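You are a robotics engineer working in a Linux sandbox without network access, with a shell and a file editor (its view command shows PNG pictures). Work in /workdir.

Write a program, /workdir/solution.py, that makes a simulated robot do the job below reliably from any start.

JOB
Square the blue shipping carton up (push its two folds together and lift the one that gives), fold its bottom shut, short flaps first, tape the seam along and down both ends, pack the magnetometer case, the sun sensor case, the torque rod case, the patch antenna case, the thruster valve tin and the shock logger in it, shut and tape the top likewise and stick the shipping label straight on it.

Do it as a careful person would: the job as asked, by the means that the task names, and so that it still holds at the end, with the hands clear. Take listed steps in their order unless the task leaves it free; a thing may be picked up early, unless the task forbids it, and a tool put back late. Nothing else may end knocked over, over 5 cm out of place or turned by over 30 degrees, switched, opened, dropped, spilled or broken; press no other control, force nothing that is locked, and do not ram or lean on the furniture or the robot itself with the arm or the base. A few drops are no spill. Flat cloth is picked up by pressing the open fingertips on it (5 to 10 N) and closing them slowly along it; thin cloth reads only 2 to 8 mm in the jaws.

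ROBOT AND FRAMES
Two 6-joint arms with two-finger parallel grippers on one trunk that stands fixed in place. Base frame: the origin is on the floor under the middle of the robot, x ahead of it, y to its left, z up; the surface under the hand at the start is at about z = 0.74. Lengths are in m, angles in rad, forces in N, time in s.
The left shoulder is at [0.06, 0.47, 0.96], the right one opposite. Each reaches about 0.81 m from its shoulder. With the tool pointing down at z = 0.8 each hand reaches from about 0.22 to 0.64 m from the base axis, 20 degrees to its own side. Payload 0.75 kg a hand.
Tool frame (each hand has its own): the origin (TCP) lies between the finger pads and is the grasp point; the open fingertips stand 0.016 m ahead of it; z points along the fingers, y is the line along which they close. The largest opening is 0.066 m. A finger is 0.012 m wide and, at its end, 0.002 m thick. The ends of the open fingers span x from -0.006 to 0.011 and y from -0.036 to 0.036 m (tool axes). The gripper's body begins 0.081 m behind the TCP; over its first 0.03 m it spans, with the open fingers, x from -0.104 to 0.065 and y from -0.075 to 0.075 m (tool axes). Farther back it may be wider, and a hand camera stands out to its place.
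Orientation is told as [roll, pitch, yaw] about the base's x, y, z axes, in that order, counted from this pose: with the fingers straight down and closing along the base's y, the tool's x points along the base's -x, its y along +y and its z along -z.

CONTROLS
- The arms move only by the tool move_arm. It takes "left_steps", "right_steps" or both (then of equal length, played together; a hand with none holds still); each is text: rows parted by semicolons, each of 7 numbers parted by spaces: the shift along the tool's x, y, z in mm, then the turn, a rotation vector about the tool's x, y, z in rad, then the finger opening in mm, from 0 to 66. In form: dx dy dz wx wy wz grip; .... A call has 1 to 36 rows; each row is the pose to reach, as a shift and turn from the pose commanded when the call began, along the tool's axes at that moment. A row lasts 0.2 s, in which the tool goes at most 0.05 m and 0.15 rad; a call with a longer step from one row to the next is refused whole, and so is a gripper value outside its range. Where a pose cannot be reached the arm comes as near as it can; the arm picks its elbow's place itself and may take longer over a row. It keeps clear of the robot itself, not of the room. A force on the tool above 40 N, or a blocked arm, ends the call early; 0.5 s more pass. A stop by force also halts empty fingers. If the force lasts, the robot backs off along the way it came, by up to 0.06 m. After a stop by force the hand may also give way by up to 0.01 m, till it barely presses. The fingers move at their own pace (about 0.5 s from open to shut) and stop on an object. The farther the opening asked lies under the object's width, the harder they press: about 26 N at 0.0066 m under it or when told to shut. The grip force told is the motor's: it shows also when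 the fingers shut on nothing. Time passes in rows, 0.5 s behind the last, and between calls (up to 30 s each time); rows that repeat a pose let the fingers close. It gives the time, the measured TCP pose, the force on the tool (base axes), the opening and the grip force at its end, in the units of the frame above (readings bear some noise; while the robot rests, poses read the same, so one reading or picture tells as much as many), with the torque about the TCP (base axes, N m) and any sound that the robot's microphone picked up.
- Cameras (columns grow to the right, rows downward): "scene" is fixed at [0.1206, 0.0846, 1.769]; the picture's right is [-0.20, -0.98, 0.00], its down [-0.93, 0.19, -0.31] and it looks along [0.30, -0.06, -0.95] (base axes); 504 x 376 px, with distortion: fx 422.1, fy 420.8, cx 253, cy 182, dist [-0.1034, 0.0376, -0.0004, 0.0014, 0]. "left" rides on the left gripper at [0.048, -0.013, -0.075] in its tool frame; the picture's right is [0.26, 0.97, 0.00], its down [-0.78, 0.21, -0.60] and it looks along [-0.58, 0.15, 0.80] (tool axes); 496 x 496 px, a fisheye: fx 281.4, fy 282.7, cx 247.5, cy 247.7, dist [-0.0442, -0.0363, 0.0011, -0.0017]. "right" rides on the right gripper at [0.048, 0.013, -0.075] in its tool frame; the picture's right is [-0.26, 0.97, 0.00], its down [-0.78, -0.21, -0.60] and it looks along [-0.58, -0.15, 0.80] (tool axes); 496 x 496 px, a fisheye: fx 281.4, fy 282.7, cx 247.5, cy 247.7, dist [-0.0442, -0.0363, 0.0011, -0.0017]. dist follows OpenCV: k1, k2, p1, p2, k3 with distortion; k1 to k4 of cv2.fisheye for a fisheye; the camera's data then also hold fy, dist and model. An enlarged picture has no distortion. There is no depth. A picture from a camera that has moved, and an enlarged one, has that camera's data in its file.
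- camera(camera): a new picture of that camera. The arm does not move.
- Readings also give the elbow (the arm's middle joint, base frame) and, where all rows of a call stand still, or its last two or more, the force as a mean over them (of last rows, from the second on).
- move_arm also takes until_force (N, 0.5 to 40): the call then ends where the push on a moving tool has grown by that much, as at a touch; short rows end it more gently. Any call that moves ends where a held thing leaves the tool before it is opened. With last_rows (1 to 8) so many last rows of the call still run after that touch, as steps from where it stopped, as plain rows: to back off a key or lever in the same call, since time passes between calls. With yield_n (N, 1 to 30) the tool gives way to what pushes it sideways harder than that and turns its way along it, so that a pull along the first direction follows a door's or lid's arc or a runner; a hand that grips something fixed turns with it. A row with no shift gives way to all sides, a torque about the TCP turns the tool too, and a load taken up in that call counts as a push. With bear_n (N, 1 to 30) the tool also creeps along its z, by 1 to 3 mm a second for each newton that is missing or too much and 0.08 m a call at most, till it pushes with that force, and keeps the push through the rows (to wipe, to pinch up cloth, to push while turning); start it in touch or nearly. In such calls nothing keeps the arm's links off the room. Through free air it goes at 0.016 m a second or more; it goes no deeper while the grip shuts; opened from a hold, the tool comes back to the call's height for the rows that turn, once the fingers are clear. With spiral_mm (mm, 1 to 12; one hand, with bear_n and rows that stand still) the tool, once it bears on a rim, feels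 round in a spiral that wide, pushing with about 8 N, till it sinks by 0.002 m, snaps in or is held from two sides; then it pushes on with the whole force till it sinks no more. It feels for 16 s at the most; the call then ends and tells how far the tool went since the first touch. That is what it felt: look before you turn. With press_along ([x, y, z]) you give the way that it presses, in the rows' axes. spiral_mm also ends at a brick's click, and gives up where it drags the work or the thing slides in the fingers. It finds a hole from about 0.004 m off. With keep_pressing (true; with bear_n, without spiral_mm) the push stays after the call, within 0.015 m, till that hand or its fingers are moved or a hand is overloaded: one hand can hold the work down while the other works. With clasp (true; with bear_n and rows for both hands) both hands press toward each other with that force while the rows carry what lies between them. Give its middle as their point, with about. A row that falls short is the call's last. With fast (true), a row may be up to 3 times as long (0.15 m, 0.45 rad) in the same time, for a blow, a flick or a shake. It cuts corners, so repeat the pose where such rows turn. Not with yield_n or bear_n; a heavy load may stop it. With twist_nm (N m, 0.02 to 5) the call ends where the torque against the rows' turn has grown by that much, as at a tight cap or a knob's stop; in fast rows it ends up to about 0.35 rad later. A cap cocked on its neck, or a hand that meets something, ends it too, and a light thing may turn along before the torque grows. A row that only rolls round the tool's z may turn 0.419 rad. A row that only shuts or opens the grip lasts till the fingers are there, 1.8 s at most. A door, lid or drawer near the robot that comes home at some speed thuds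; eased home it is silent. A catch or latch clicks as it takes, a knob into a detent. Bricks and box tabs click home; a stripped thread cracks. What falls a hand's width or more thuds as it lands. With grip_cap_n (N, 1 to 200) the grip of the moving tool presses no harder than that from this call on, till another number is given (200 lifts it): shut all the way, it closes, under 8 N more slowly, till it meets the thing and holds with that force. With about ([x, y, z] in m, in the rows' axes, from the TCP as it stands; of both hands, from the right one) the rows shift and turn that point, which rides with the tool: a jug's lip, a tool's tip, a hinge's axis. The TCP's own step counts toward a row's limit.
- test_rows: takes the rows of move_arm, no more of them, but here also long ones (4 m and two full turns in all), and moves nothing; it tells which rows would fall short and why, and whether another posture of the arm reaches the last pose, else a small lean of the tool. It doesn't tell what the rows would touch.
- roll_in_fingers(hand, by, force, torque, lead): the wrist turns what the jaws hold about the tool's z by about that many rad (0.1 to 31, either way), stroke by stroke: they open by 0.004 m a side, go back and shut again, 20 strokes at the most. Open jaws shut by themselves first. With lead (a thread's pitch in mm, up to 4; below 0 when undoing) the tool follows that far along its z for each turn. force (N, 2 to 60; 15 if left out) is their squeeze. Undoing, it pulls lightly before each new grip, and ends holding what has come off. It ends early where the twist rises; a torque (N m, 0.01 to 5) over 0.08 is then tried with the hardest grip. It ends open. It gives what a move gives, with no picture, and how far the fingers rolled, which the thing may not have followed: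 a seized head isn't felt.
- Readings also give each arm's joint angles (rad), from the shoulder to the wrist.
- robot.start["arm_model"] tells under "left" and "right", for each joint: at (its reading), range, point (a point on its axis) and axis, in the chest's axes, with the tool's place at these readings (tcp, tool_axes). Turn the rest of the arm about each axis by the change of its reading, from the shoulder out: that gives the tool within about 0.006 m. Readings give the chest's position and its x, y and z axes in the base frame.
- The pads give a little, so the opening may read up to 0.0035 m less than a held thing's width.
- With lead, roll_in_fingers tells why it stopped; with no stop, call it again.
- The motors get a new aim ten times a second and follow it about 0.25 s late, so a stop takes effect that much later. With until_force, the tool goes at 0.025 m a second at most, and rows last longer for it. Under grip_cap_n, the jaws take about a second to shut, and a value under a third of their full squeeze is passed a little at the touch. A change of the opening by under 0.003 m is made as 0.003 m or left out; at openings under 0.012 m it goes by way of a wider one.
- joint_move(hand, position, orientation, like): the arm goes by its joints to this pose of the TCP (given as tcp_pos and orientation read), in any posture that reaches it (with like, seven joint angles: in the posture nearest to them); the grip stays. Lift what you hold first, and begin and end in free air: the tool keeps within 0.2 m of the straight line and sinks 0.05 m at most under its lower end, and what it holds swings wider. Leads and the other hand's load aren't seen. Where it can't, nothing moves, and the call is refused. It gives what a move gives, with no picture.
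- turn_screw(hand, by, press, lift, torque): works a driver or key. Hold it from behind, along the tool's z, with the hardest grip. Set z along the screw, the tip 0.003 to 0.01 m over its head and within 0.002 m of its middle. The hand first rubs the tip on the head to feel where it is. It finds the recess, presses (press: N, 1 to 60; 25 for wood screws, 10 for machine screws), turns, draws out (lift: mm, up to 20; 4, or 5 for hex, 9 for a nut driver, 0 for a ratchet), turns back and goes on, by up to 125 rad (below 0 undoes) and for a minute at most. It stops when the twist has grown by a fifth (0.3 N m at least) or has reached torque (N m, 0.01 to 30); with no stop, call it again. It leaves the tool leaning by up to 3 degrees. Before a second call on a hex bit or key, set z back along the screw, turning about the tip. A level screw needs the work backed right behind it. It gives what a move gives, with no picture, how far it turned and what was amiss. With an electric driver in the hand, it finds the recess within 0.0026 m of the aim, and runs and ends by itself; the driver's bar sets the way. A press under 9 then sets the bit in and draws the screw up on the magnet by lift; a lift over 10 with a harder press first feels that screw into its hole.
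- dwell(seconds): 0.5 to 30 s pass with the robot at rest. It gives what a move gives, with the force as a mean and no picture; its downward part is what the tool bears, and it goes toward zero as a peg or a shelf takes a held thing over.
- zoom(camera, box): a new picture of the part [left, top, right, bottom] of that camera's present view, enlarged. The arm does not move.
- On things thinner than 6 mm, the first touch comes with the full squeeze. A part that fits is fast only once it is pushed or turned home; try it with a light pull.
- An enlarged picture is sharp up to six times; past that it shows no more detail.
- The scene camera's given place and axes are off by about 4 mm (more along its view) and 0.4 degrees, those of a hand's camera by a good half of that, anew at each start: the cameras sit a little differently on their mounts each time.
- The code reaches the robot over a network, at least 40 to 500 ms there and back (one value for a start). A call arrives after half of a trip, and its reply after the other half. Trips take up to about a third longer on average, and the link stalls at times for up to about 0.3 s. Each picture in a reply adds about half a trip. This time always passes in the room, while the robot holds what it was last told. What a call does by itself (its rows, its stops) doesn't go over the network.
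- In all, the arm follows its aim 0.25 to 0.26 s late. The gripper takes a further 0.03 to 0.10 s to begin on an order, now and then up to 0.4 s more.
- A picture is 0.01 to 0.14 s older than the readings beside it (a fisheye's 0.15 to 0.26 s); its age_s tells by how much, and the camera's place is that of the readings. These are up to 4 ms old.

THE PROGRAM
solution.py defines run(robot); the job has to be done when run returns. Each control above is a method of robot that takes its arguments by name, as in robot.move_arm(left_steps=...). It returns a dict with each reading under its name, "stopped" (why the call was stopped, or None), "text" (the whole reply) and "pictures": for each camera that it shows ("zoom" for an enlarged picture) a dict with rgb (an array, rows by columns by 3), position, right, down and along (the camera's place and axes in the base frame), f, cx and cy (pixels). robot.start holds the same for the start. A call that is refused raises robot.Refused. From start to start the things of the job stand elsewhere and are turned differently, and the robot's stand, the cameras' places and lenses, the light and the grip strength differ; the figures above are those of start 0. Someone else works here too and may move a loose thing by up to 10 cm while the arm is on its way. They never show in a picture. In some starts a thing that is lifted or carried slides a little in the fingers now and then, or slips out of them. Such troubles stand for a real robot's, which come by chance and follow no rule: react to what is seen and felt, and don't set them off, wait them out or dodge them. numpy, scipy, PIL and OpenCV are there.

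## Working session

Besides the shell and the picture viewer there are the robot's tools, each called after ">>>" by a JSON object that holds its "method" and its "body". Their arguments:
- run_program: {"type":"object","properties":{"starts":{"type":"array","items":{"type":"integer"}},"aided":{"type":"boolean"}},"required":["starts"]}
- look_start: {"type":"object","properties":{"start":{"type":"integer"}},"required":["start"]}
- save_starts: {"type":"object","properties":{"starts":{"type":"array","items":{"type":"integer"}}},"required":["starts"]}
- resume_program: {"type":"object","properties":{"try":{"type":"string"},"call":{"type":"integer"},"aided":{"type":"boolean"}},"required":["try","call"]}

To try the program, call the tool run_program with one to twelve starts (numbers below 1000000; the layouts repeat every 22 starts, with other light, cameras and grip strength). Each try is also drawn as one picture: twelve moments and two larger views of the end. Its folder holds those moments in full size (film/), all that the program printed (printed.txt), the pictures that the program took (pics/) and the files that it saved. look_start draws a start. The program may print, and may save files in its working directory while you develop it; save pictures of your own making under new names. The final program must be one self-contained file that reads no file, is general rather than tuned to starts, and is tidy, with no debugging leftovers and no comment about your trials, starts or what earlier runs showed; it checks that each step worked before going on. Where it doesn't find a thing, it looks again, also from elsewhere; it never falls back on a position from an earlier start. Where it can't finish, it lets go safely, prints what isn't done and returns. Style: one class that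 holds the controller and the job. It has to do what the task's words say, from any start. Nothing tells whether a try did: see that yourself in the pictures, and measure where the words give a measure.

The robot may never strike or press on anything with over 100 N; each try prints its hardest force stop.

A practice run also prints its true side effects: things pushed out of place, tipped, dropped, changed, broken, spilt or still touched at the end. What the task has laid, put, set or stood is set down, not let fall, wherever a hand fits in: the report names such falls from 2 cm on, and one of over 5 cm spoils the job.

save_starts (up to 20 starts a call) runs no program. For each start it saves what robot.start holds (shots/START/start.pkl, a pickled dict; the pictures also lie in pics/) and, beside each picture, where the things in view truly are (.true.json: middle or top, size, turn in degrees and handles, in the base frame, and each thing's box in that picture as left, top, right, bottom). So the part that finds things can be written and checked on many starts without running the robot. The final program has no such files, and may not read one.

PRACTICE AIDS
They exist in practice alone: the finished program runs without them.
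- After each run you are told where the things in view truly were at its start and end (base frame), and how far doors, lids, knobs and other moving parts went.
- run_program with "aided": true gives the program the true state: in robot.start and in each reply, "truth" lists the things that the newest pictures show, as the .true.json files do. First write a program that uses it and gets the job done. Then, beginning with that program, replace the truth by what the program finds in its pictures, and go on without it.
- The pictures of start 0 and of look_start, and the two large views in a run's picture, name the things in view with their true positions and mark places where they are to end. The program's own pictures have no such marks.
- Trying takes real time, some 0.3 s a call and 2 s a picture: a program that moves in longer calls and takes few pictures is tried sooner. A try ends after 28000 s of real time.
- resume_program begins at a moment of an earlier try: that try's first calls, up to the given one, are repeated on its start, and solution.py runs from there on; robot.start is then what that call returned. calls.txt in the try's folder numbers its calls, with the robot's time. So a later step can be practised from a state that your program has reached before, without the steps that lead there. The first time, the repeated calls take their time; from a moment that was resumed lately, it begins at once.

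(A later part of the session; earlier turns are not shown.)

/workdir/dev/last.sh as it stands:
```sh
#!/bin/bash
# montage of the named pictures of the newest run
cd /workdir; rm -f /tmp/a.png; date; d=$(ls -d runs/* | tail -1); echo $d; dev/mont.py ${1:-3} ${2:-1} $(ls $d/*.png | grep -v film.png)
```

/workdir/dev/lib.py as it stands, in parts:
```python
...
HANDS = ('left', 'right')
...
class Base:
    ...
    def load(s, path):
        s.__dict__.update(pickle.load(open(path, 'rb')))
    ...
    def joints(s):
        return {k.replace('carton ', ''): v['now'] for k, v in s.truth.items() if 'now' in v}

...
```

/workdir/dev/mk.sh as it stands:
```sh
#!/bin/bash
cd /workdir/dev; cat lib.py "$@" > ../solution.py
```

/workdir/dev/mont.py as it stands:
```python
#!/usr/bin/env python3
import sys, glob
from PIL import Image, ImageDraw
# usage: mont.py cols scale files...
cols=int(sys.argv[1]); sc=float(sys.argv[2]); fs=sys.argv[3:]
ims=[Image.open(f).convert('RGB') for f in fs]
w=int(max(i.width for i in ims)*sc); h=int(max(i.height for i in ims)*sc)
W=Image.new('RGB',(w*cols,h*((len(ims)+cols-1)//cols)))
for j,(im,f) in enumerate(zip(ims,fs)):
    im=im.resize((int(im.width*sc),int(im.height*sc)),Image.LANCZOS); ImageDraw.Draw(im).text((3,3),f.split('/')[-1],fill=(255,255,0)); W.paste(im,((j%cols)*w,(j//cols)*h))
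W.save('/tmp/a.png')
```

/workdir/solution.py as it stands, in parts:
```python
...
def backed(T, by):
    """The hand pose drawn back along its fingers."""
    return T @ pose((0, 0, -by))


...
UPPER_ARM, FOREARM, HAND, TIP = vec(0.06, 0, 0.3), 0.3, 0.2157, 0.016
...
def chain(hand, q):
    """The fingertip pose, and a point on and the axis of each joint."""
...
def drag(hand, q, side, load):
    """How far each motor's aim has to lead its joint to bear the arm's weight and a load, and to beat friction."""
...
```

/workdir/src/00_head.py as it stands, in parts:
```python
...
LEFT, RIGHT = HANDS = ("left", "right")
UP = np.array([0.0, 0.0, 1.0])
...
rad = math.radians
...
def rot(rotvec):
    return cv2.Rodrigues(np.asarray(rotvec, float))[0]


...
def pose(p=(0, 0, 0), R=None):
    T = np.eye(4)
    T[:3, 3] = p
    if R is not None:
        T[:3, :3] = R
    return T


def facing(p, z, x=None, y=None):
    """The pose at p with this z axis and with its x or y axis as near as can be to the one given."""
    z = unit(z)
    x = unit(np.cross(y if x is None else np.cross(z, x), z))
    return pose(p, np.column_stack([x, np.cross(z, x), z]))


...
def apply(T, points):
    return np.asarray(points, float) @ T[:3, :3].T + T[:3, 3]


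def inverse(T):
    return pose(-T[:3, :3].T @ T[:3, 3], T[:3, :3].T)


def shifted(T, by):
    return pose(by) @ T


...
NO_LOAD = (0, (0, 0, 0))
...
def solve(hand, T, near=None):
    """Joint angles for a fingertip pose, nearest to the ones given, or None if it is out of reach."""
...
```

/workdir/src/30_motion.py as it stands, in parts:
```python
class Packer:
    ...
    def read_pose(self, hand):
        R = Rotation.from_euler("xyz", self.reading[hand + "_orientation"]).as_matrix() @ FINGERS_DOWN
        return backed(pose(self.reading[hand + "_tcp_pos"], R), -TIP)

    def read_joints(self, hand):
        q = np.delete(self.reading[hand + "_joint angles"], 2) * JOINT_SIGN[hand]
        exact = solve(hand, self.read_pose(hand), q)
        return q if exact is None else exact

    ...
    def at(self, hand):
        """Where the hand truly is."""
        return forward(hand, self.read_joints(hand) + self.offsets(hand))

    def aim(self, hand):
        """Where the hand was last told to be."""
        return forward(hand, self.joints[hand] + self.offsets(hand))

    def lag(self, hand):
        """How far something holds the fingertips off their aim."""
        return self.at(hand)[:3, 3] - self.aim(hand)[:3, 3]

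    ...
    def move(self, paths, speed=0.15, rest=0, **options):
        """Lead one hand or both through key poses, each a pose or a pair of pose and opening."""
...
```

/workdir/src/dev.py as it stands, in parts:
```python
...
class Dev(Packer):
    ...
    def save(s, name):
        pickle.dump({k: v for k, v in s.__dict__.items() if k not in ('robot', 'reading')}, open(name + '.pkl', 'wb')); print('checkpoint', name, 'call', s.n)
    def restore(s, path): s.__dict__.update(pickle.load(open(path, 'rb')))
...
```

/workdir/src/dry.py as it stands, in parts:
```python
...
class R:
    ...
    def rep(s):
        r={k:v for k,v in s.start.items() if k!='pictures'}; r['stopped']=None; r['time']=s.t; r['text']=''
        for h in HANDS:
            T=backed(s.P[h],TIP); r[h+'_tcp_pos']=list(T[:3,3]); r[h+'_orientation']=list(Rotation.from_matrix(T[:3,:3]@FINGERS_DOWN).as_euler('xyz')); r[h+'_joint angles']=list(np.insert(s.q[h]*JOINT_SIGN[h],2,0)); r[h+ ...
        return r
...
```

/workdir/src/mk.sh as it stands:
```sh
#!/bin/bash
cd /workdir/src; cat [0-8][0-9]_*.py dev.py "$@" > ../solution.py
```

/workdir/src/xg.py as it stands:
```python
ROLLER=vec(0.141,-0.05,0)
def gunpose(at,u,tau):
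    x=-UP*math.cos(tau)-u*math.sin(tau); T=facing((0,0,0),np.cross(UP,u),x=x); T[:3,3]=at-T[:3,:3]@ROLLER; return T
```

View /tmp/a.png

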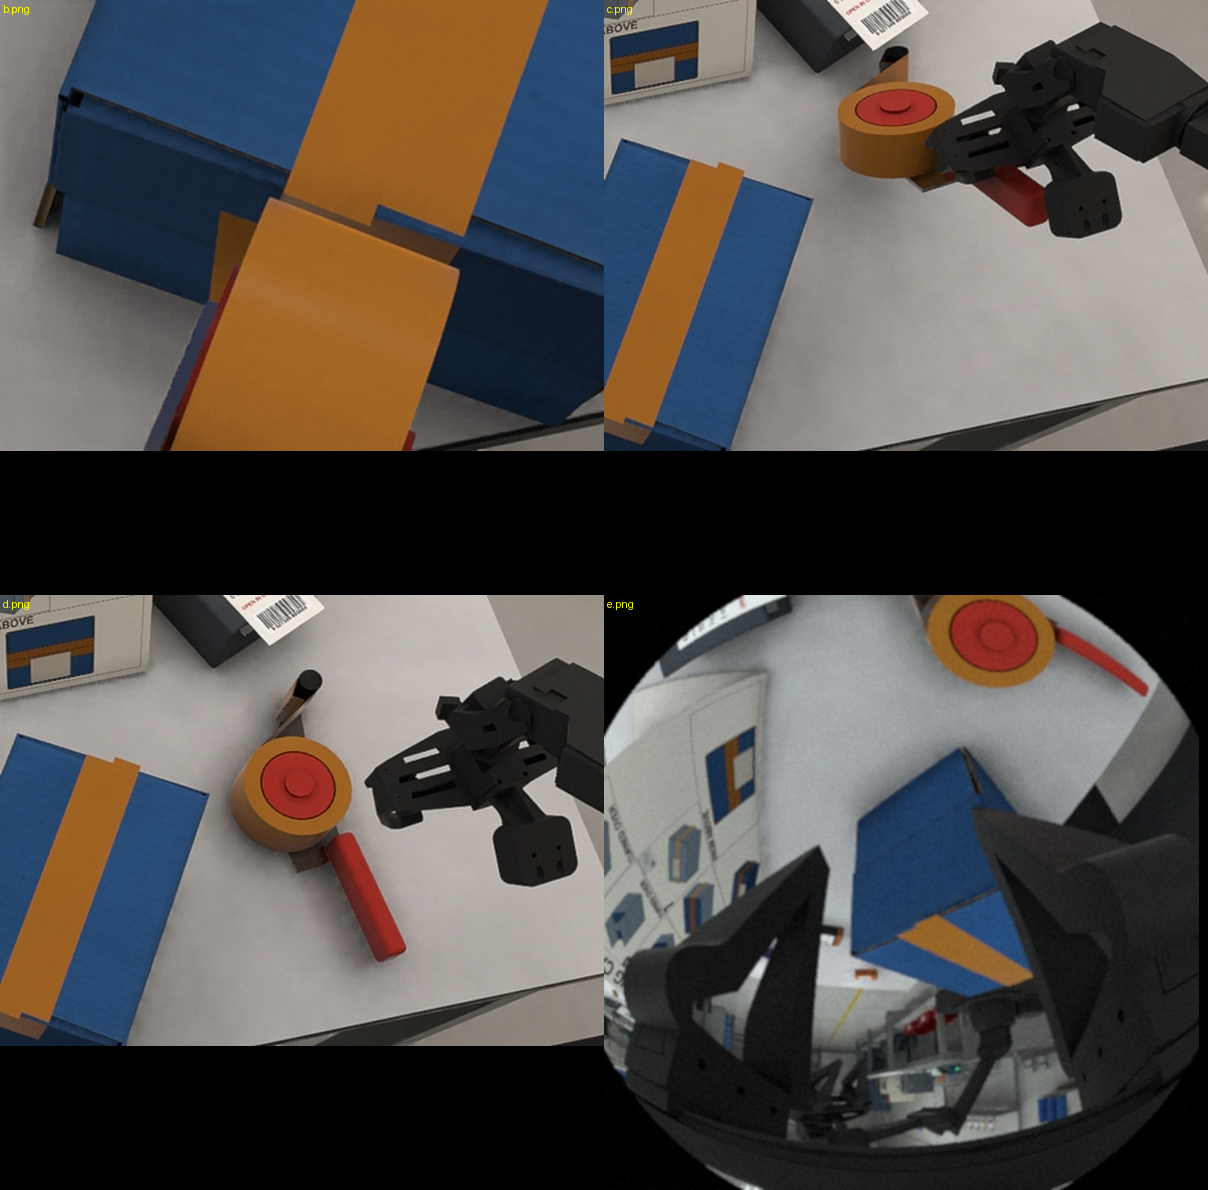

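```bash
cd /workdir; head -12 runs/048_start2/printed.txt | cut -c1-220; cat runs/040_start2/printed.txt | tail -16 | cut -c1-220; python3 dev/mont.py 2 1.5 runs/040_start2/{c,d}.png runs/039_start2/b.png runs/002_start7/gun.png
```

```text
[242] t=407  | l [0.424 0.011 0.933] e[ 1 -2 14] F[ 0  1 12] g39.9 | r [0.169 0.129 0.991] e[-9  2 -2] F[-6 13 -5] g21.9
[243] t=409 55 | l [0.425 0.011 0.933] e[ 1 -2 14] F[-1  2 12] g39.9 | r [0.179 0.122 1.003] e[-8  2 -4] F[-4 12 -6] g21.9
[244] t=410 50 | l [0.425 0.011 0.933] e[ 1 -2 14] F[ 0  1 12] g39.9 | r [0.191 0.115 1.014] e[-6  2 -4] F[-3 11 -6] g21.9
[245] t=412 45 | l [0.425 0.011 0.933] e[ 1 -2 14] F[-1  1 12] g39.9 | r [0.2   0.109 1.028] e[-8  3  0] F[-4 11 -4] g21.9
[246] t=413 40 | l [0.425 0.011 0.933] e[ 1 -2 14] F[ 0  1 12] g39.9 | r [0.209 0.103 1.039] e[-9  4  1] F[-4 10 -2] g21.9
[247] t=415 35 | l [0.425 0.011 0.933] e[ 1 -2 14] F[-1  1 12] g39.8 | r [0.218 0.096 1.049] e[-11   4   2] F[-4 11 -1] g21.9
[248] t=416 30 | l [0.425 0.011 0.933] e[ 1 -2 14] F[ 0  1 12] g39.8 | r [0.228 0.089 1.058] e[-11   5   5] F[-4  9  0] g21.9
[249] t=421  | l [0.425 0.011 0.933] e[ 1 -2 14] F[-1  1 12] g40.0 | r [0.173 0.128 1.043] e[-1  0  0] F[ 1 -9 -6] g21.9
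b carton ([0.34, -0.115, 0.876], -33.0, 90) lw=92 rw=92 bw=88 ltf=-0 rbf=91 lbf=93 bbf=90 btf=0 rtf=0 fbf=90 ftf=1 gun ([0.197, 0.088, 1.011], -35.0, 89)
[252] t=430  | l [0.507 0.136 1.021] e[ 0 -1  3] F[-11   5  -4] g40.0 | r [0.19  0.117 1.133] e[-1 -1  2] F[ 0  2 -6] g21.9
 carton ([0.341, -0.113, 0.876], -33.0, 90) lw=92 rw=92 bw=88 ltf=-0 rbf=91 lbf=93 bbf=90 btf=-1 rtf=0 fbf=90 ftf=1 gun ([0.212, 0.079, 1.098], -36.0, 89)
    254 heard: snap
[-1. 12.  8. 16. -4.  0.] [0.   1.68 1.39 0.34 0.34 0.15] [ 1.  1.  1. -1. -1.  1.] [ -0.   1. -11.]
[ -0.   5.  16. -20.  -5.  43.] [0.   1.7  1.37 0.3  0.25 0.15] [-1.  1.  1. -1. -1.  1.] [-1. -2. -9.]
[-2.  3. 11. 10. -2.  4.] [0.   1.76 1.41 0.06 0.52 0.11] [-1.  1. -1.  1.  1. -1.] [-0. -0. -7.]
[-4.  1. 16.  6. -3. -9.] [ 0.    1.78  1.31 -0.2   0.35  0.04] [-1.  1. -1.  1.  1. -1.] [-0. -2. -7.]
compliance [ 0.     4.681 10.365 -2.282 -8.363 78.938]
[204] t=341  | l [0.342 0.001 0.932] e[3 0 9] F[ 3 -1 11] g65.9 | r [ 0.542 -0.117  1.063] e[ 0  0 -3] F[ 9  4 -3] g21.7
[205] t=342  | l [0.342 0.001 0.932] e[3 0 9] F[ 3 -1 10] g65.9 | r [ 0.539 -0.114  1.062] e[ 2  0 -4] F[ 7  4 -3] g21.7
[206] t=343  | l [0.342 0.001 0.932] e[3 0 9] F[ 2  0 11] g65.9 | r [ 0.536 -0.112  1.063] e[ 4 -2 -3] F[10  3 -3] g21.7
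[207] t=344  | l [0.342 0.001 0.932] e[3 0 9] F[ 3  0 11] g65.9 | r [ 0.532 -0.11   1.062] e[ 5 -4 -3] F[11  2 -3] g21.7
[208] t=346  | l [0.342 0.001 0.932] e[3 0 9] F[ 2 -1 11] g65.9 | r [ 0.534 -0.111  1.103] e[ 5 -2 -2] F[ 0 -1 -8] g21.7
c carton ([0.34, -0.112, 0.876], -34.0, 90) lw=92 rw=92 bw=88 ltf=-0 rbf=91 lbf=93 bbf=90 btf=0 rtf=0 fbf=90 ftf=1 gun ([0.54, -0.134, 1.054], -66.0, 89)
[210] t=351  | l [0.342 0.001 0.932] e[3 0 9] F[ 4  0 10] g65.9 | r [ 0.49  -0.084  1.133] e[ 0 -2 12] F[6 4 4] g21.7
d carton ([0.34, -0.112, 0.876], -34.0, 90) lw=92 rw=92 bw=88 ltf=-0 rbf=91 lbf=93 bbf=90 btf=0 rtf=0 fbf=90 ftf=1 gun ([0.496, -0.106, 1.083], -29.0, 90)
[212] t=354  | l [0.342 0.001 0.932] e[3 0 9] F[ 2 -1 11] g65.9 | r [ 0.433 -0.045  1.133] e[ 1 -2 12] F[5 5 4] g21.7
e carton ([0.34, -0.112, 0.876], -34.0, 90) lw=92 rw=92 bw=88 ltf=-0 rbf=91 lbf=93 bbf=90 btf=0 rtf=0 fbf=90 ftf=1 gun ([0.439, -0.067, 1.083], -32.0, 90)
checkpoint t1 call 213
```

View /tmp/a.png

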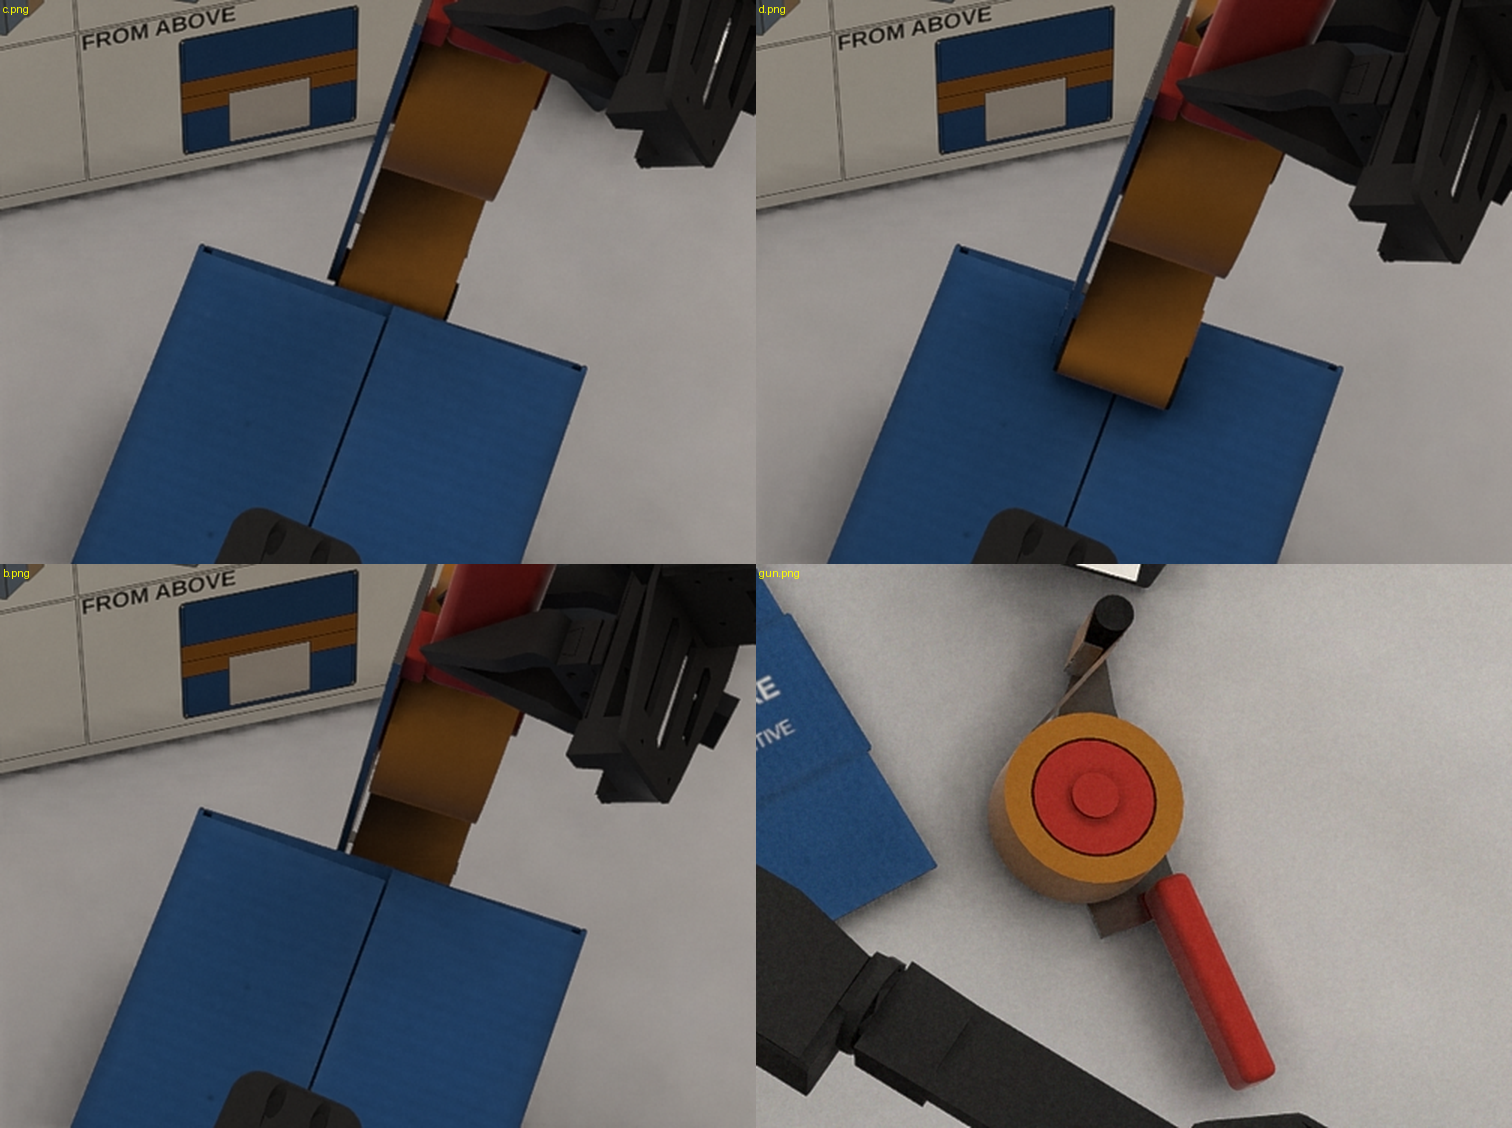

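```bash
cd /workdir/src; cat > x8.py <<'E'
def run(robot):
    s = Dev(robot); s.restore('/workdir/runs/039_start2/t0.pkl'); C, u = s.C, s.u; w = -np.cross(UP, u)
    s.load = {LEFT: NO_LOAD, RIGHT: (0.3, apply(inverse(s.H), (0.02, -0.005, -0.005)))}
    W = lambda a, b, t=0: gunpose(C + u * a + UP * b - w * 0.003, u, rad(t)) @ s.H
    def go(*k, sp=0.02):
        s.move({RIGHT: [W(*x) for x in k]}, speed=sp); print(s.n, k[-1], np.round(np.array([u, w, UP]) @ s.lag(RIGHT) * 1000), np.round((s.sent[RIGHT][2, 3] - s.read_pose(RIGHT)[2, 3]) * 1000))
    go((-0.16, -0.04, -15), sp=0.04); go((-0.122, -0.04, -15)); go((-0.122, -0.035, -15))
    for t in (-22, -29, -36, -43): go((-0.122, -0.04, t))
    go((-0.124, -0.05, -43))
    for b in (-0.04, -0.03, -0.02, -0.01): go((-0.124, b, -43))
    go((-0.124, 0.002, -40), (-0.12, 0.008, -35)); go((-0.11, 0.007, -30))
    for a in (-0.09, -0.07, -0.05, -0.03, -0.01): go((a, 0.007, -30 + (a + 0.11) * 300))
    s.rep('e', C - u * 0.08, 0.14); s.save('t1')
    s.move({LEFT: [shifted(s.aim(LEFT), UP * 0.04), (shifted(s.aim(LEFT), UP * 0.05 + w * 0.1), 0.04)]})
    L = facing(C + w * 0.062 + u * 0.0, -UP * math.cos(rad(40)) - w * math.sin(rad(40)) - u * 0.1, y=u); L = L if L[:3, 0] @ w < 0 else L @ pose(R=rot(UP * math.pi))
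    s.move({LEFT: shifted(L, UP * 0.04)}); s.move({LEFT: shifted(L, -UP * 0.012)}, speed=0.04)
    for a in (0.02, 0.05, 0.08, 0.11): go((a, 0.008, (a + 0.01) * 400))
    go((0.118, 0.006, 55), (0.119, -0.002, 60))
    for b in (-0.015, -0.03, -0.045): go((0.116, b, 60))
    s.save('t2')
    for a in (0.14, 0.16, 0.18, 0.2, 0.22): go((a, -0.045, 60 - (a - 0.14) * 200))
    s.rep('f', C + u * 0.125 - UP * 0.03, 0.08)
E
./mk.sh xg.py x8.py;  ./dry.py 2 /workdir/runs/039_start2/t0.pkl | tail -3
```

```text
[228] t=80  | l [0.425 0.013 0.921] e[2 0 5] F[ 0  0 -1] g40.0 | r [0.121 0.162 1.059] e[-2  0 18] F[0 0 0] g0.0
f carton ([0.341, -0.111, 0.876], -34.0, 90) lw=92 rw=92 bw=88 ltf=-0 rbf=91 lbf=93 bbf=90 btf=0 rtf=0 fbf=90 ftf=1 gun ([0.577, -0.159, 1.031], -138.0, 88)
dry ok 80.1
```

>>> {"method": "resume_program", "body": {"try": "039_start2", "call": 192, "aided": false}}

```text
start 2: the program ran to its end; ended at 401 s after 37 calls; force stops 0; side effects: ship carton back bottom is still touched; ship gun is still touched; picture: runs/049_start2/film.png
truly, at the start (base frame, m): blue shipping carton middle [0.418, 0.073, 0.742], turned -103.0 degrees; magnetometer case middle [0.372, 0.307, 0.754], turned 64.0 degrees; blue shipping carton inside top [0.374, 0.083, 0.828], turned -103.0 degrees; sun sensor case middle [0.615, 0.26, 0.753], turned -177.0 degrees; torque rod case middle [0.668, 0.43, 0.754], turned -19.0 degrees; patch antenna case middle [0.534, 0.288, 0.751], turned 175.0 degrees; thruster valve tin middle [0.454, 0.323, 0.756], turned -95.0 degrees; shock logger middle [0.411, 0.509, 0.75], turned -163.0 degrees; shipping label middle [0.696, -0.345, 0.815], turned -66.0 degrees; blue shipping carton back bottom flap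 middle [0.288, -0.072, 0.752], turned to 0.0 degrees (shut 90.0, open 0.0); blue shipping carton back wall middle [0.38, -0.093, 0.752], turned to 178.0 degrees (shut 90.0, open 0.0); blue shipping carton front bottom flap middle [0.326, 0.094, 0.742], turned to 0.0 degrees (shut 90.0, open 0.0); blue shipping carton left bottom flap middle [0.338, 0.127, 0.749], turned to 0.0 degrees (shut 90.0, open 0.0); blue shipping carton back top flap middle [0.471, -0.114, 0.752], turned to 0.0 degrees (shut 90.0, open 0.0); blue shipping carton left wall middle [0.426, 0.107, 0.749], turned to 2.0 degrees (shut 90.0, open 0.0); blue shipping carton front top flap middle [0.509, 0.052, 0.742], turned to 0.0 degrees (shut 90.0, open 0.0)
truly, at the end (base frame, m): blue shipping carton middle [0.337, -0.115, 0.876], turned -34.0 degrees; magnetometer case middle [0.372, 0.307, 0.754], turned 64.0 degrees; blue shipping carton inside top [0.385, -0.042, 0.921], turned -34.0 degrees; sun sensor case middle [0.615, 0.26, 0.753], turned -177.0 degrees; torque rod case middle [0.668, 0.43, 0.754], turned -19.0 degrees; patch antenna case middle [0.534, 0.288, 0.751], turned 175.0 degrees; thruster valve tin middle [0.454, 0.323, 0.756], turned -95.0 degrees; shock logger middle [0.411, 0.509, 0.75], turned -163.0 degrees; shipping label middle [0.696, -0.345, 0.815], turned -66.0 degrees; blue shipping carton back bottom flap middle [0.404, -0.003, 0.927], turned to 90.3 degrees (shut 90.0, open 0.0); blue shipping carton back wall middle [0.428, 0.033, 0.876], turned to 88.0 degrees (shut 90.0, open 0.0); red tape gun middle [0.141, 0.116, 1.012], turned -42.0 degrees; blue shipping carton right bottom flap middle [0.447, -0.085, 0.922], turned to 91.2 degrees (shut 90.0, open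 0.0); blue shipping carton left bottom flap middle [0.317, 0.004, 0.921], turned to 92.6 degrees (shut 90.0, open 0.0); blue shipping carton front bottom flap middle [0.361, -0.079, 0.927], turned to 89.6 degrees (shut 90.0, open 0.0); blue shipping carton right wall middle [0.484, -0.108, 0.876], turned to 92.0 degrees (shut 90.0, open 0.0)
truly, parts that move: blue shipping carton back bottom flap turns from 90 (shut) to 0 (open) degrees: 0 at the start, 0 to 90.4 on the way, 90.3 at the end; blue shipping carton back wall turns from 90 (shut) to 0 (open) degrees: 178 at the start, 87.9 to 178 on the way, 88 at the end; blue shipping carton front bottom flap turns from 90 (shut) to 0 (open) degrees: 0 at the start, 0 to 90.3 on the way, 89.6 at the end; blue shipping carton left bottom flap turns from 90 (shut) to 0 (open) degrees: 0 at the start, 0 to 92.7 on the way, 92.6 at the end; blue shipping carton back top flap turns from 90 (shut) to 0 (open) degrees: 0 at the start, 0 to 0 on the way, 0 at the end; blue shipping carton left wall turns from 90 (shut) to 0 (open) degrees: 2 at the start, 2 to 92.1 on the way, 92.1 at the end; blue shipping carton front top flap turns from 90 (shut) to 0 (open) degrees: 0 at the start, 0 to 0 on the way, 0 at the end; blue shipping carton right bottom flap turns from 90 (shut) to 0 (open) degrees: 91.3 at the start, 91.2 to 91.3 on the way, 91.2 at the end
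193 (-0.16, -0.04, -15) [-2. -0.  2.] 19.0
194 (-0.122, -0.04, -15) [-9. -2.  1.] 38.0
195 (-0.122, -0.035, -15) [-6. -2.  1.] 46.0
196 (-0.122, -0.04, -22) [-6. -2.  1.] 19.0
197 (-0.122, -0.04, -29) [-7. -2.  1.] 20.0
198 (-0.122, -0.04, -36) [-7. -3.  1.] 20.0
199 (-0.122, -0.04, -43) [-6. -3.  0.] 20.0
200 (-0.124, -0.05, -43) [-6. -3. -1.] 14.0
201 (-0.124, -0.04, -43) [-6. -4.  0.] 50.0
202 (-0.124, -0.03, -43) [-6. -3. -1.] 50.0
203 (-0.124, -0.02, -43) [-6. -3.  1.] 48.0
204 (-0.124, -0.01, -43) [-6. -3. -2.] 49.0
205 (-0.12, 0.008, -35) [-5. -2. -1.] 42.0
    206 heard: rip
206 (-0.11, 0.007, -30) [-11.  -4.   4.] 36.0
    207 heard: rip
207 (-0.09, 0.007, -24.0) [-1. -1.  5.] 33.0
208 (-0.07, 0.007, -18.0) [-1.  1.  4.] 32.0
209 (-0.05, 0.007, -12.0) [-1.  0.  5.] 30.0
210 (-0.03, 0.007, -6.0) [-1. -0.  5.] 30.0
211 (-0.01, 0.007, 0.0) [0. 0. 6.] 29.0
[211] t=359  | l [ 0.341 -0.     0.932] e[1 0 9] F[ 1  1 11] g65.9 | r [ 0.431 -0.045  1.132] e[0 0 6] F[6 5 2] g21.7
e carton ([0.341, -0.111, 0.876], -34.0, 90) lw=92 rw=92 bw=88 ltf=-0 rbf=91 lbf=93 bbf=90 btf=0 rtf=0 fbf=90 ftf=1 gun ([0.577, -0.159, 1.031], -138.0, 88)
checkpoint t1 call 212
    216 heard: snap, rip
216 (0.02, 0.008, 12.0) [ 0. -1.  6.] 11.0
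    217 heard: rip
217 (0.05, 0.008, 24.000000000000004) [-1.  0.  7.] 12.0
218 (0.08, 0.008, 36.0) [-1.  1.  7.] 11.0
    219 heard: snap, rip
219 (0.11, 0.008, 48.0) [0. 0. 8.] 11.0
    220 heard: rip
220 (0.119, -0.002, 60) [ 2. -1. 15.] 4.0
221 (0.116, -0.015, 60) [ 1.  1. 14.] -3.0
    222 heard: rip
222 (0.116, -0.03, 60) [ 1.  0. 17.] -6.0
223 (0.116, -0.045, 60) [ 1.  2. 18.] -8.0
checkpoint t2 call 223
    224 heard: rip
224 (0.14, -0.045, 60.0) [-3.  2. 18.] -1.0
225 (0.16, -0.045, 56.0) [ 4. -2. -1.] 19.0
226 (0.18, -0.045, 52.0) [ 2. -1. -1.] 19.0
    227 heard: snap
227 (0.2, -0.045, 48.0) [ 2. -1.  0.] 18.0
228 (0.22, -0.045, 44.0) [ 2. -2.  1.] 18.0
[228] t=401  | l [0.424 0.01  0.933] e[ 1 -3 16] F[-2  2 14] g40.1 | r [0.121 0.161 1.041] e[-2 -1  1] F[  2 -11  -6] g22.4
f carton ([0.341, -0.111, 0.876], -34.0, 90) lw=92 rw=92 bw=88 ltf=-0 rbf=91 lbf=93 bbf=90 btf=0 rtf=0 fbf=90 ftf=1 gun ([0.577, -0.159, 1.031], -138.0, 88)
```

```bash
/workdir/dev/last.sh 2 1.2; cat $(ls -d /workdir/runs/* | tail -1)/printed.txt | cut -c1-150
```

```text
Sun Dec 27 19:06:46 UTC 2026
runs/049_start2
193 (-0.16, -0.04, -15) [-2. -0.  2.] 19.0
194 (-0.122, -0.04, -15) [-9. -2.  1.] 38.0
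195 (-0.122, -0.035, -15) [-6. -2.  1.] 46.0
196 (-0.122, -0.04, -22) [-6. -2.  1.] 19.0
197 (-0.122, -0.04, -29) [-7. -2.  1.] 20.0
198 (-0.122, -0.04, -36) [-7. -3.  1.] 20.0
199 (-0.122, -0.04, -43) [-6. -3.  0.] 20.0
200 (-0.124, -0.05, -43) [-6. -3. -1.] 14.0
201 (-0.124, -0.04, -43) [-6. -4.  0.] 50.0
202 (-0.124, -0.03, -43) [-6. -3. -1.] 50.0
203 (-0.124, -0.02, -43) [-6. -3.  1.] 48.0
204 (-0.124, -0.01, -43) [-6. -3. -2.] 49.0
205 (-0.12, 0.008, -35) [-5. -2. -1.] 42.0
    206 heard: rip
206 (-0.11, 0.007, -30) [-11.  -4.   4.] 36.0
    207 heard: rip
207 (-0.09, 0.007, -24.0) [-1. -1.  5.] 33.0
208 (-0.07, 0.007, -18.0) [-1.  1.  4.] 32.0
209 (-0.05, 0.007, -12.0) [-1.  0.  5.] 30.0
210 (-0.03, 0.007, -6.0) [-1. -0.  5.] 30.0
211 (-0.01, 0.007, 0.0) [0. 0. 6.] 29.0
[211] t=359  | l [ 0.341 -0.     0.932] e[1 0 9] F[ 1  1 11] g65.9 | r [ 0.431 -0.045  1.132] e[0 0 6] F[6 5 2] g21.7
e carton ([0.341, -0.111, 0.876], -34.0, 90) lw=92 rw=92 bw=88 ltf=-0 rbf=91 lbf=93 bbf=90 btf=0 rtf=0 fbf=90 ftf=1 gun ([0.577, -0.159, 1.031], -138.
checkpoint t1 call 212
    216 heard: snap, rip
216 (0.02, 0.008, 12.0) [ 0. -1.  6.] 11.0
    217 heard: rip
217 (0.05, 0.008, 24.000000000000004) [-1.  0.  7.] 12.0
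218 (0.08, 0.008, 36.0) [-1.  1.  7.] 11.0
    219 heard: snap, rip
219 (0.11, 0.008, 48.0) [0. 0. 8.] 11.0
    220 heard: rip
220 (0.119, -0.002, 60) [ 2. -1. 15.] 4.0
221 (0.116, -0.015, 60) [ 1.  1. 14.] -3.0
    222 heard: rip
222 (0.116, -0.03, 60) [ 1.  0. 17.] -6.0
223 (0.116, -0.045, 60) [ 1.  2. 18.] -8.0
checkpoint t2 call 223
    224 heard: rip
224 (0.14, -0.045, 60.0) [-3.  2. 18.] -1.0
225 (0.16, -0.045, 56.0) [ 4. -2. -1.] 19.0
226 (0.18, -0.045, 52.0) [ 2. -1. -1.] 19.0
    227 heard: snap
227 (0.2, -0.045, 48.0) [ 2. -1.  0.] 18.0
228 (0.22, -0.045, 44.0) [ 2. -2.  1.] 18.0
[228] t=401  | l [0.424 0.01  0.933] e[ 1 -3 16] F[-2  2 14] g40.1 | r [0.121 0.161 1.041] e[-2 -1  1] F[  2 -11  -6] g22.4
f carton ([0.341, -0.111, 0.876], -34.0, 90) lw=92 rw=92 bw=88 ltf=-0 rbf=91 lbf=93 bbf=90 btf=0 rtf=0 fbf=90 ftf=1 gun ([0.577, -0.159, 1.031], -138.
```

View /tmp/a.png

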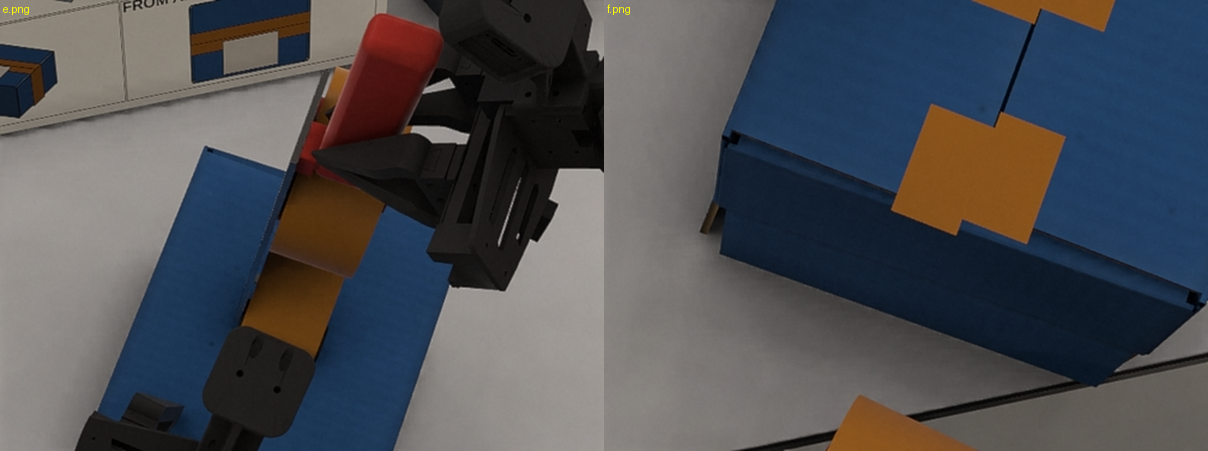

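```bash
cd /workdir/src; cat > x8.py <<'E'
def run(robot):
    s = Dev(robot); s.restore('/workdir/runs/039_start2/t0.pkl'); C, u = s.C, s.u; w = -np.cross(UP, u); D = []
    s.load = {LEFT: NO_LOAD, RIGHT: (0.3, apply(inverse(s.H), (0.02, -0.005, -0.005)))}
    W = lambda a, b, t=0: gunpose(C + u * a + UP * b - w * 0.001, u, rad(t)) @ s.H
    def log():
        for h in HANDS: D.append((h, solve(h, s.sent[h], s.joints[h]), s.read_joints(h), s.joints[h], np.r_[s.reading[h + '_force'], s.reading[h + '_ft_torque']], s.side[h].copy()))
    def go(*k, sp=0.02):
        s.move({RIGHT: [W(*x) for x in k]}, speed=sp, rest=2); log(); r = apply(inverse(s.H), ROLLER)
        print(s.n, k[-1], np.round(np.array([u, w, UP]) @ (apply(s.at(RIGHT), r) - apply(s.aim(RIGHT), r)) * 1000), np.round((s.sent[RIGHT][2, 3] - s.read_pose(RIGHT)[2, 3]) * 1000))
    log(); s.move({LEFT: shifted(s.aim(LEFT), -UP * 0.012)}, speed=0.03)
    go((-0.16, -0.045, -15), sp=0.04); go((-0.14, -0.045, -15))
    for a in (-0.13, -0.125, -0.12, -0.115, -0.11): go((a, -0.045, -15))
    for b in (-0.03, -0.015): go((-0.11, b, -15))
    go((-0.115, 0.0, -15), (-0.118, 0.008, -15)); go((-0.11, 0.003, -15))
    for a in (-0.09, -0.07, -0.05, -0.03, -0.01): go((a, 0.0, -15 + (a + 0.11) * 150))
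    s.rep('e', C - u * 0.08, 0.14); s.save('t1')
    s.move({LEFT: [shifted(s.aim(LEFT), UP * 0.05), (shifted(s.aim(LEFT), UP * 0.06 + w * 0.1), 0.04)]}); log()
    L = facing(C + w * 0.062 + u * 0.0, -UP * math.cos(rad(40)) - w * math.sin(rad(40)) - u * 0.1, y=u); L = L if L[:3, 0] @ w < 0 else L @ pose(R=rot(UP * math.pi))
    s.move({LEFT: shifted(L, UP * 0.04)}); log(); s.move({LEFT: shifted(L, -UP * 0.012)}, speed=0.04); log(); s.move({LEFT: shifted(L, -UP * 0.018)}, speed=0.04)
    for a in (0.02, 0.05, 0.08, 0.11): go((a, 0.002, (a + 0.01) * 400))
    go((0.125, 0.002, 55), (0.132, -0.002, 60)); go((0.125, -0.008, 60))
    for b in (-0.015, -0.03, -0.045): go((0.114, b, 60))
    s.save('t2')
    for t in (45, 35, 25): go((0.116 + max(0, 45 - t) * 0.0003, -0.045, t))
    go((0.122, -0.06, 25)); go((0.17, -0.06, 45))
    s.rep('f', C + u * 0.125 - UP * 0.03, 0.12); pickle.dump(D, open('D.pkl', 'wb'))
E
./mk.sh xg.py x8.py;  ./dry.py 2 /workdir/runs/039_start2/t0.pkl | tail -1
```

```text
dry ok 92.50000000000006
```

>>> {"method": "resume_program", "body": {"try": "039_start2", "call": 192, "aided": false}}

```text
start 2: the program ran to its end; ended at 413 s after 37 calls; force stops 0; side effects: ship carton back bottom is still touched; ship gun is still touched; picture: runs/050_start2/film.png
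truly, at the start (base frame, m): blue shipping carton middle [0.418, 0.073, 0.742], turned -103.0 degrees; magnetometer case middle [0.372, 0.307, 0.754], turned 64.0 degrees; blue shipping carton inside top [0.374, 0.083, 0.828], turned -103.0 degrees; sun sensor case middle [0.615, 0.26, 0.753], turned -177.0 degrees; torque rod case middle [0.668, 0.43, 0.754], turned -19.0 degrees; patch antenna case middle [0.534, 0.288, 0.751], turned 175.0 degrees; thruster valve tin middle [0.454, 0.323, 0.756], turned -95.0 degrees; shock logger middle [0.411, 0.509, 0.75], turned -163.0 degrees; shipping label middle [0.696, -0.345, 0.815], turned -66.0 degrees; blue shipping carton back bottom flap middle [0.288, -0.072, 0.752], turned to 0.0 degrees (shut 90.0, open 0.0); blue shipping carton back wall middle [0.38, -0.093, 0.752], turned to 178.0 degrees (shut 90.0, open 0.0); blue shipping carton front bottom flap middle [0.326, 0.094, 0.742], turned to 0.0 degrees (shut 90.0, open 0.0); blue shipping carton left bottom flap middle [0.338, 0.127, 0.749], turned to 0.0 degrees (shut 90.0, open 0.0); blue shipping carton back top flap middle [0.471, -0.114, 0.752], turned to 0.0 degrees (shut 90.0, open 0.0); blue shipping carton left wall middle [0.426, 0.107, 0.749], turned to 2.0 degrees (shut 90.0, open 0.0); blue shipping carton front top flap middle [0.509, 0.052, 0.742], turned to 0.0 degrees (shut 90.0, open 0.0)
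truly, at the end (base frame, m): blue shipping carton middle [0.336, -0.119, 0.876], turned -34.0 degrees; magnetometer case middle [0.372, 0.307, 0.754], turned 64.0 degrees; blue shipping carton inside top [0.384, -0.047, 0.921], turned -34.0 degrees; sun sensor case middle [0.615, 0.26, 0.753], turned -177.0 degrees; torque rod case middle [0.668, 0.43, 0.754], turned -19.0 degrees; patch antenna case middle [0.534, 0.288, 0.751], turned 175.0 degrees; thruster valve tin middle [0.454, 0.323, 0.756], turned -95.0 degrees; shock logger middle [0.411, 0.509, 0.75], turned -163.0 degrees; shipping label middle [0.696, -0.345, 0.815], turned -66.0 degrees; blue shipping carton back bottom flap middle [0.404, -0.008, 0.927], turned to 90.4 degrees (shut 90.0, open 0.0); blue shipping carton back wall middle [0.428, 0.028, 0.876], turned to 88.5 degrees (shut 90.0, open 0.0); red tape gun middle [0.188, 0.097, 0.999], turned -35.0 degrees; blue shipping carton left bottom flap middle [0.317, -0.001, 0.921], turned to 92.6 degrees (shut 90.0, open 0.0); blue shipping carton right bottom flap middle [0.447, -0.09, 0.922], turned to 91.2 degrees (shut 90.0, open 0.0); blue shipping carton front bottom flap middle [0.36, -0.083, 0.927], turned to 90.1 degrees (shut 90.0, open 0.0); blue shipping carton left wall middle [0.281, 0.022, 0.876], turned to 91.5 degrees (shut 90.0, open 0.0)
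truly, parts that move: blue shipping carton back bottom flap turns from 90 (shut) to 0 (open) degrees: 0 at the start, 0 to 90.4 on the way, 90.4 at the end; blue shipping carton back wall turns from 90 (shut) to 0 (open) degrees: 178 at the start, 87.9 to 178 on the way, 88.5 at the end; blue shipping carton front bottom flap turns from 90 (shut) to 0 (open) degrees: 0 at the start, 0 to 90.3 on the way, 90.1 at the end; blue shipping carton left bottom flap turns from 90 (shut) to 0 (open) degrees: 0 at the start, 0 to 92.7 on the way, 92.6 at the end; blue shipping carton back top flap turns from 90 (shut) to 0 (open) degrees: 0 at the start, 0 to 0 on the way, 0 at the end; blue shipping carton left wall turns from 90 (shut) to 0 (open) degrees: 2 at the start, 2 to 92.1 on the way, 91.5 at the end; blue shipping carton front top flap turns from 90 (shut) to 0 (open) degrees: 0 at the start, 0 to 0 on the way, 0 at the end; blue shipping carton right bottom flap turns from 90 (shut) to 0 (open) degrees: 91.3 at the start, 91.2 to 91.3 on the way, 91.2 at the end
194 (-0.16, -0.045, -15) [-2.  1.  2.] 18.0
195 (-0.14, -0.045, -15) [ 1.  1. -2.] 43.0
196 (-0.13, -0.045, -15) [-8.  1. -2.] 40.0
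197 (-0.125, -0.045, -15) [-11.   0.  -1.] 39.0
198 (-0.12, -0.045, -15) [-15.   0.  -2.] 39.0
    199 heard: rip
199 (-0.115, -0.045, -15) [-18.  -2.  -3.] 39.0
200 (-0.11, -0.045, -15) [-22.  -2.  -3.] 37.0
    201 heard: rip
201 (-0.11, -0.03, -15) [-21.  -3.  -1.] 43.0
    202 heard: rip
202 (-0.11, -0.015, -15) [-21.  -3.  -1.] 43.0
203 (-0.118, 0.008, -15) [-7. -1.  1.] 17.0
    204 heard: rip
204 (-0.11, 0.003, -15) [-17.  -1.   3.] 33.0
205 (-0.09, 0.0, -12.0) [-30.  -1.   7.] 24.0
206 (-0.07, 0.0, -9.0) [-33.   1.   9.] 22.0
207 (-0.05, 0.0, -6.0) [-1.  2. 12.] 23.0
    208 heard: snap, rip
208 (-0.03, 0.0, -3.0) [-0.  5. 12.] 23.0
    209 heard: rip
209 (-0.01, 0.0, 0.0) [-0.  5. 12.] 22.0
[209] t=356  | l [ 0.339 -0.005  0.932] e[-1 -6 21] F[-1  3 18] g66.0 | r [ 0.432 -0.044  1.132] e[ 0  0 12] F[5 5 2] g21.7
e carton ([0.341, -0.111, 0.876], -34.0, 90) lw=92 rw=92 bw=88 ltf=-0 rbf=91 lbf=93 bbf=90 btf=0 rtf=0 fbf=90 ftf=1 gun ([0.577, -0.159, 1.031], -138.0, 88)
checkpoint t1 call 210
    215 heard: rip, rip
215 (0.02, 0.002, 12.0) [ 2.  5. 11.] 8.0
    216 heard: rip
216 (0.05, 0.002, 24.000000000000004) [-0.  5. 12.] 7.0
    217 heard: rip, rip
217 (0.08, 0.002, 36.0) [-3.  4. 12.] 7.0
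    218 heard: rip
218 (0.11, 0.002, 48.0) [-4.  4. 13.] 8.0
219 (0.132, -0.002, 60) [ 5. -0. -4.] 19.0
220 (0.125, -0.008, 60) [ 9. -1. -8.] 43.0
    221 heard: rip
221 (0.114, -0.015, 60) [ 17.  -1. -10.] 41.0
    222 heard: rip
222 (0.114, -0.03, 60) [15. -1. -9.] 12.0
223 (0.114, -0.045, 60) [15.  0. -9.] 12.0
checkpoint t2 call 223
    224 heard: snap
224 (0.116, -0.045, 45) [12. -3. -9.] 39.0
225 (0.11900000000000001, -0.045, 35) [13.  0. -2.] 33.0
226 (0.12200000000000001, -0.045, 25) [14.  1.  2.] 29.0
227 (0.122, -0.06, 25) [21.  7. 10.] -3.0
228 (0.17, -0.06, 45) [5. 1. 0.] 17.0
[228] t=413  | l [0.424 0.009 0.933] e[ 1 -3 22] F[-2  4 17] g40.1 | r [0.163 0.138 1.026] e[-1  1  2] F[ 2 -6 -4] g22.0
f carton ([0.341, -0.111, 0.876], -34.0, 90) lw=92 rw=92 bw=88 ltf=-0 rbf=91 lbf=93 bbf=90 btf=0 rtf=0 fbf=90 ftf=1 gun ([0.577, -0.159, 1.031], -138.0, 88)
```

```bash
/workdir/dev/last.sh 2 1.2
```

```text
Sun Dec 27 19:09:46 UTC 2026
runs/050_start2
```

View /tmp/a.png

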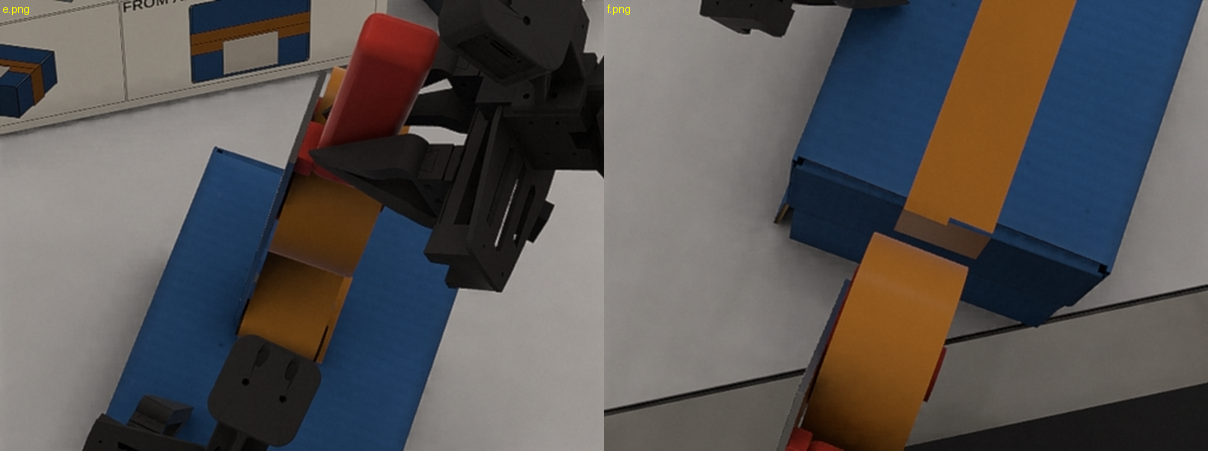

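```bash
cd /workdir; cat > /tmp/t.py <<'E'
import pickle
exec(open('/workdir/solution.py').read())
D=pickle.load(open('/workdir/runs/050_start2/D.pkl','rb'))
R=[]
for h,qc,qr,qa,F,side in D:
    if h!=RIGHT: continue
    T,P,A=chain(h,qr); tcp=backed(T,TIP)[:3,3]
    tau=((np.cross(tcp-P,F[:3])+F[3:])*A).sum(1)
    w=drag(h,qr,np.zeros(6),NO_LOAD)
    R.append((qc-qr,tau,w,side))
R=np.array(R)
for j in range(6):
    X=np.c_[R[:,0,j],np.ones(len(R)),R[:,2,j]] if j in(1,2,3,4) else np.c_[R[:,0,j],np.ones(len(R))]
    c,*_=np.linalg.lstsq(X,R[:,1,j],rcond=None); print(j,c,np.std(X@c-R[:,1,j]),np.std(R[:,1,j]))
for r in R[:14]: print(np.round(r[0]*1000),np.round(r[1],2),r[3].round(1))
E
python3 /tmp/t.py
```

```text
0 [-193.741   -0.03 ] 0.6507338861773785 2.4663140539432225
1 [ -36.122   -5.79  -235.551] 1.0835838047599033 1.554004479441299
2 [-175.316   11.663 2628.73 ] 0.9691759372430864 1.8973129735486174
3 [-43.45   -0.12  -35.425] 0.2905695261420557 0.8924999769195264
4 [ 13.061  -1.112 -87.477] 1.515376356271401 1.5252346706334312
5 [-14.694   0.039] 0.08497741355970964 0.46211466217926095
[  1. -11. -24.  12.  -7.  -9.] [ 0.85  2.23  3.23 -0.41  1.72  0.  ] [ 1.  1. -1.  1. -1. -1.]
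[ -4. -10. -26.  16.   6.   2.] [ 1.39  2.88  3.74 -0.83  1.9  -0.05] [-1.  1. -1.  1.  1.  1.]
[  3. -62. -10.   7.  -3.   7.] [-1.79  2.98 -0.2  -0.42 -1.59 -0.02] [ 1.  -1.   1.   1.  -1.   0.7]
[ 11. -61.  -6.   8.  -1.  26.] [-2.05  2.46 -0.59 -0.58 -1.68 -0.26] [ 1. -1.  1.  1. -1.  1.]
[ 14. -59.  -5.   9.  -2.  32.] [-2.9   1.84 -1.19 -0.68 -2.06 -0.38] [ 1.  -1.   1.   0.9 -1.   1. ]
[ 16. -57.  -9.   9.   5.  42.] [-3.25  2.75 -0.71 -0.98 -2.08 -0.49] [ 1.  -1.   1.   0.6 -1.   1. ]
[ 19. -53. -16.   9.   8.  51.] [-3.8   2.1  -1.34 -1.1  -2.42 -0.63] [ 1.  -1.   1.   0.3 -1.   1. ]
[ 18. -54.  -8.  20.   8.  51.] [-3.98  2.92 -0.91 -1.29 -2.44 -0.71] [ 1.  -1.   1.  -0.1 -1.   1. ]
[ 15. -54. -20.  23.   7.  49.] [-1.96  4.3   2.52 -1.79 -0.34 -0.7 ] [ 1. -1. -1. -1.  1.  1.]
[ 15. -55. -17.  24.   3.  48.] [-2.48  4.33  2.41 -1.86 -0.48 -0.66] [ 1. -1. -1. -1.  1.  1.]
[  4. -10. -24.   5.   2.   9.] [ 0.35  3.14  3.88 -0.91  1.86 -0.02] [-1.  1. -1. -1.  1.  1.]
[ 16. -48.  -4.  24.   0.  25.] [-3.73  1.15 -1.69 -1.   -2.3  -0.48] [ 1. -1.  1.  1. -1. -1.]
[ 24. -40.   2.  25.   4.  53.] [-4.68  0.23 -2.6  -1.32 -2.7  -0.79] [ 1. -1.  1. -1. -1.  1.]
[ 25. -38.   2.  20.   7.  71.] [-4.02 -0.51 -2.97 -1.4  -2.62 -1.01] [ 1. -1.  1. -1. -1.  1.]
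```

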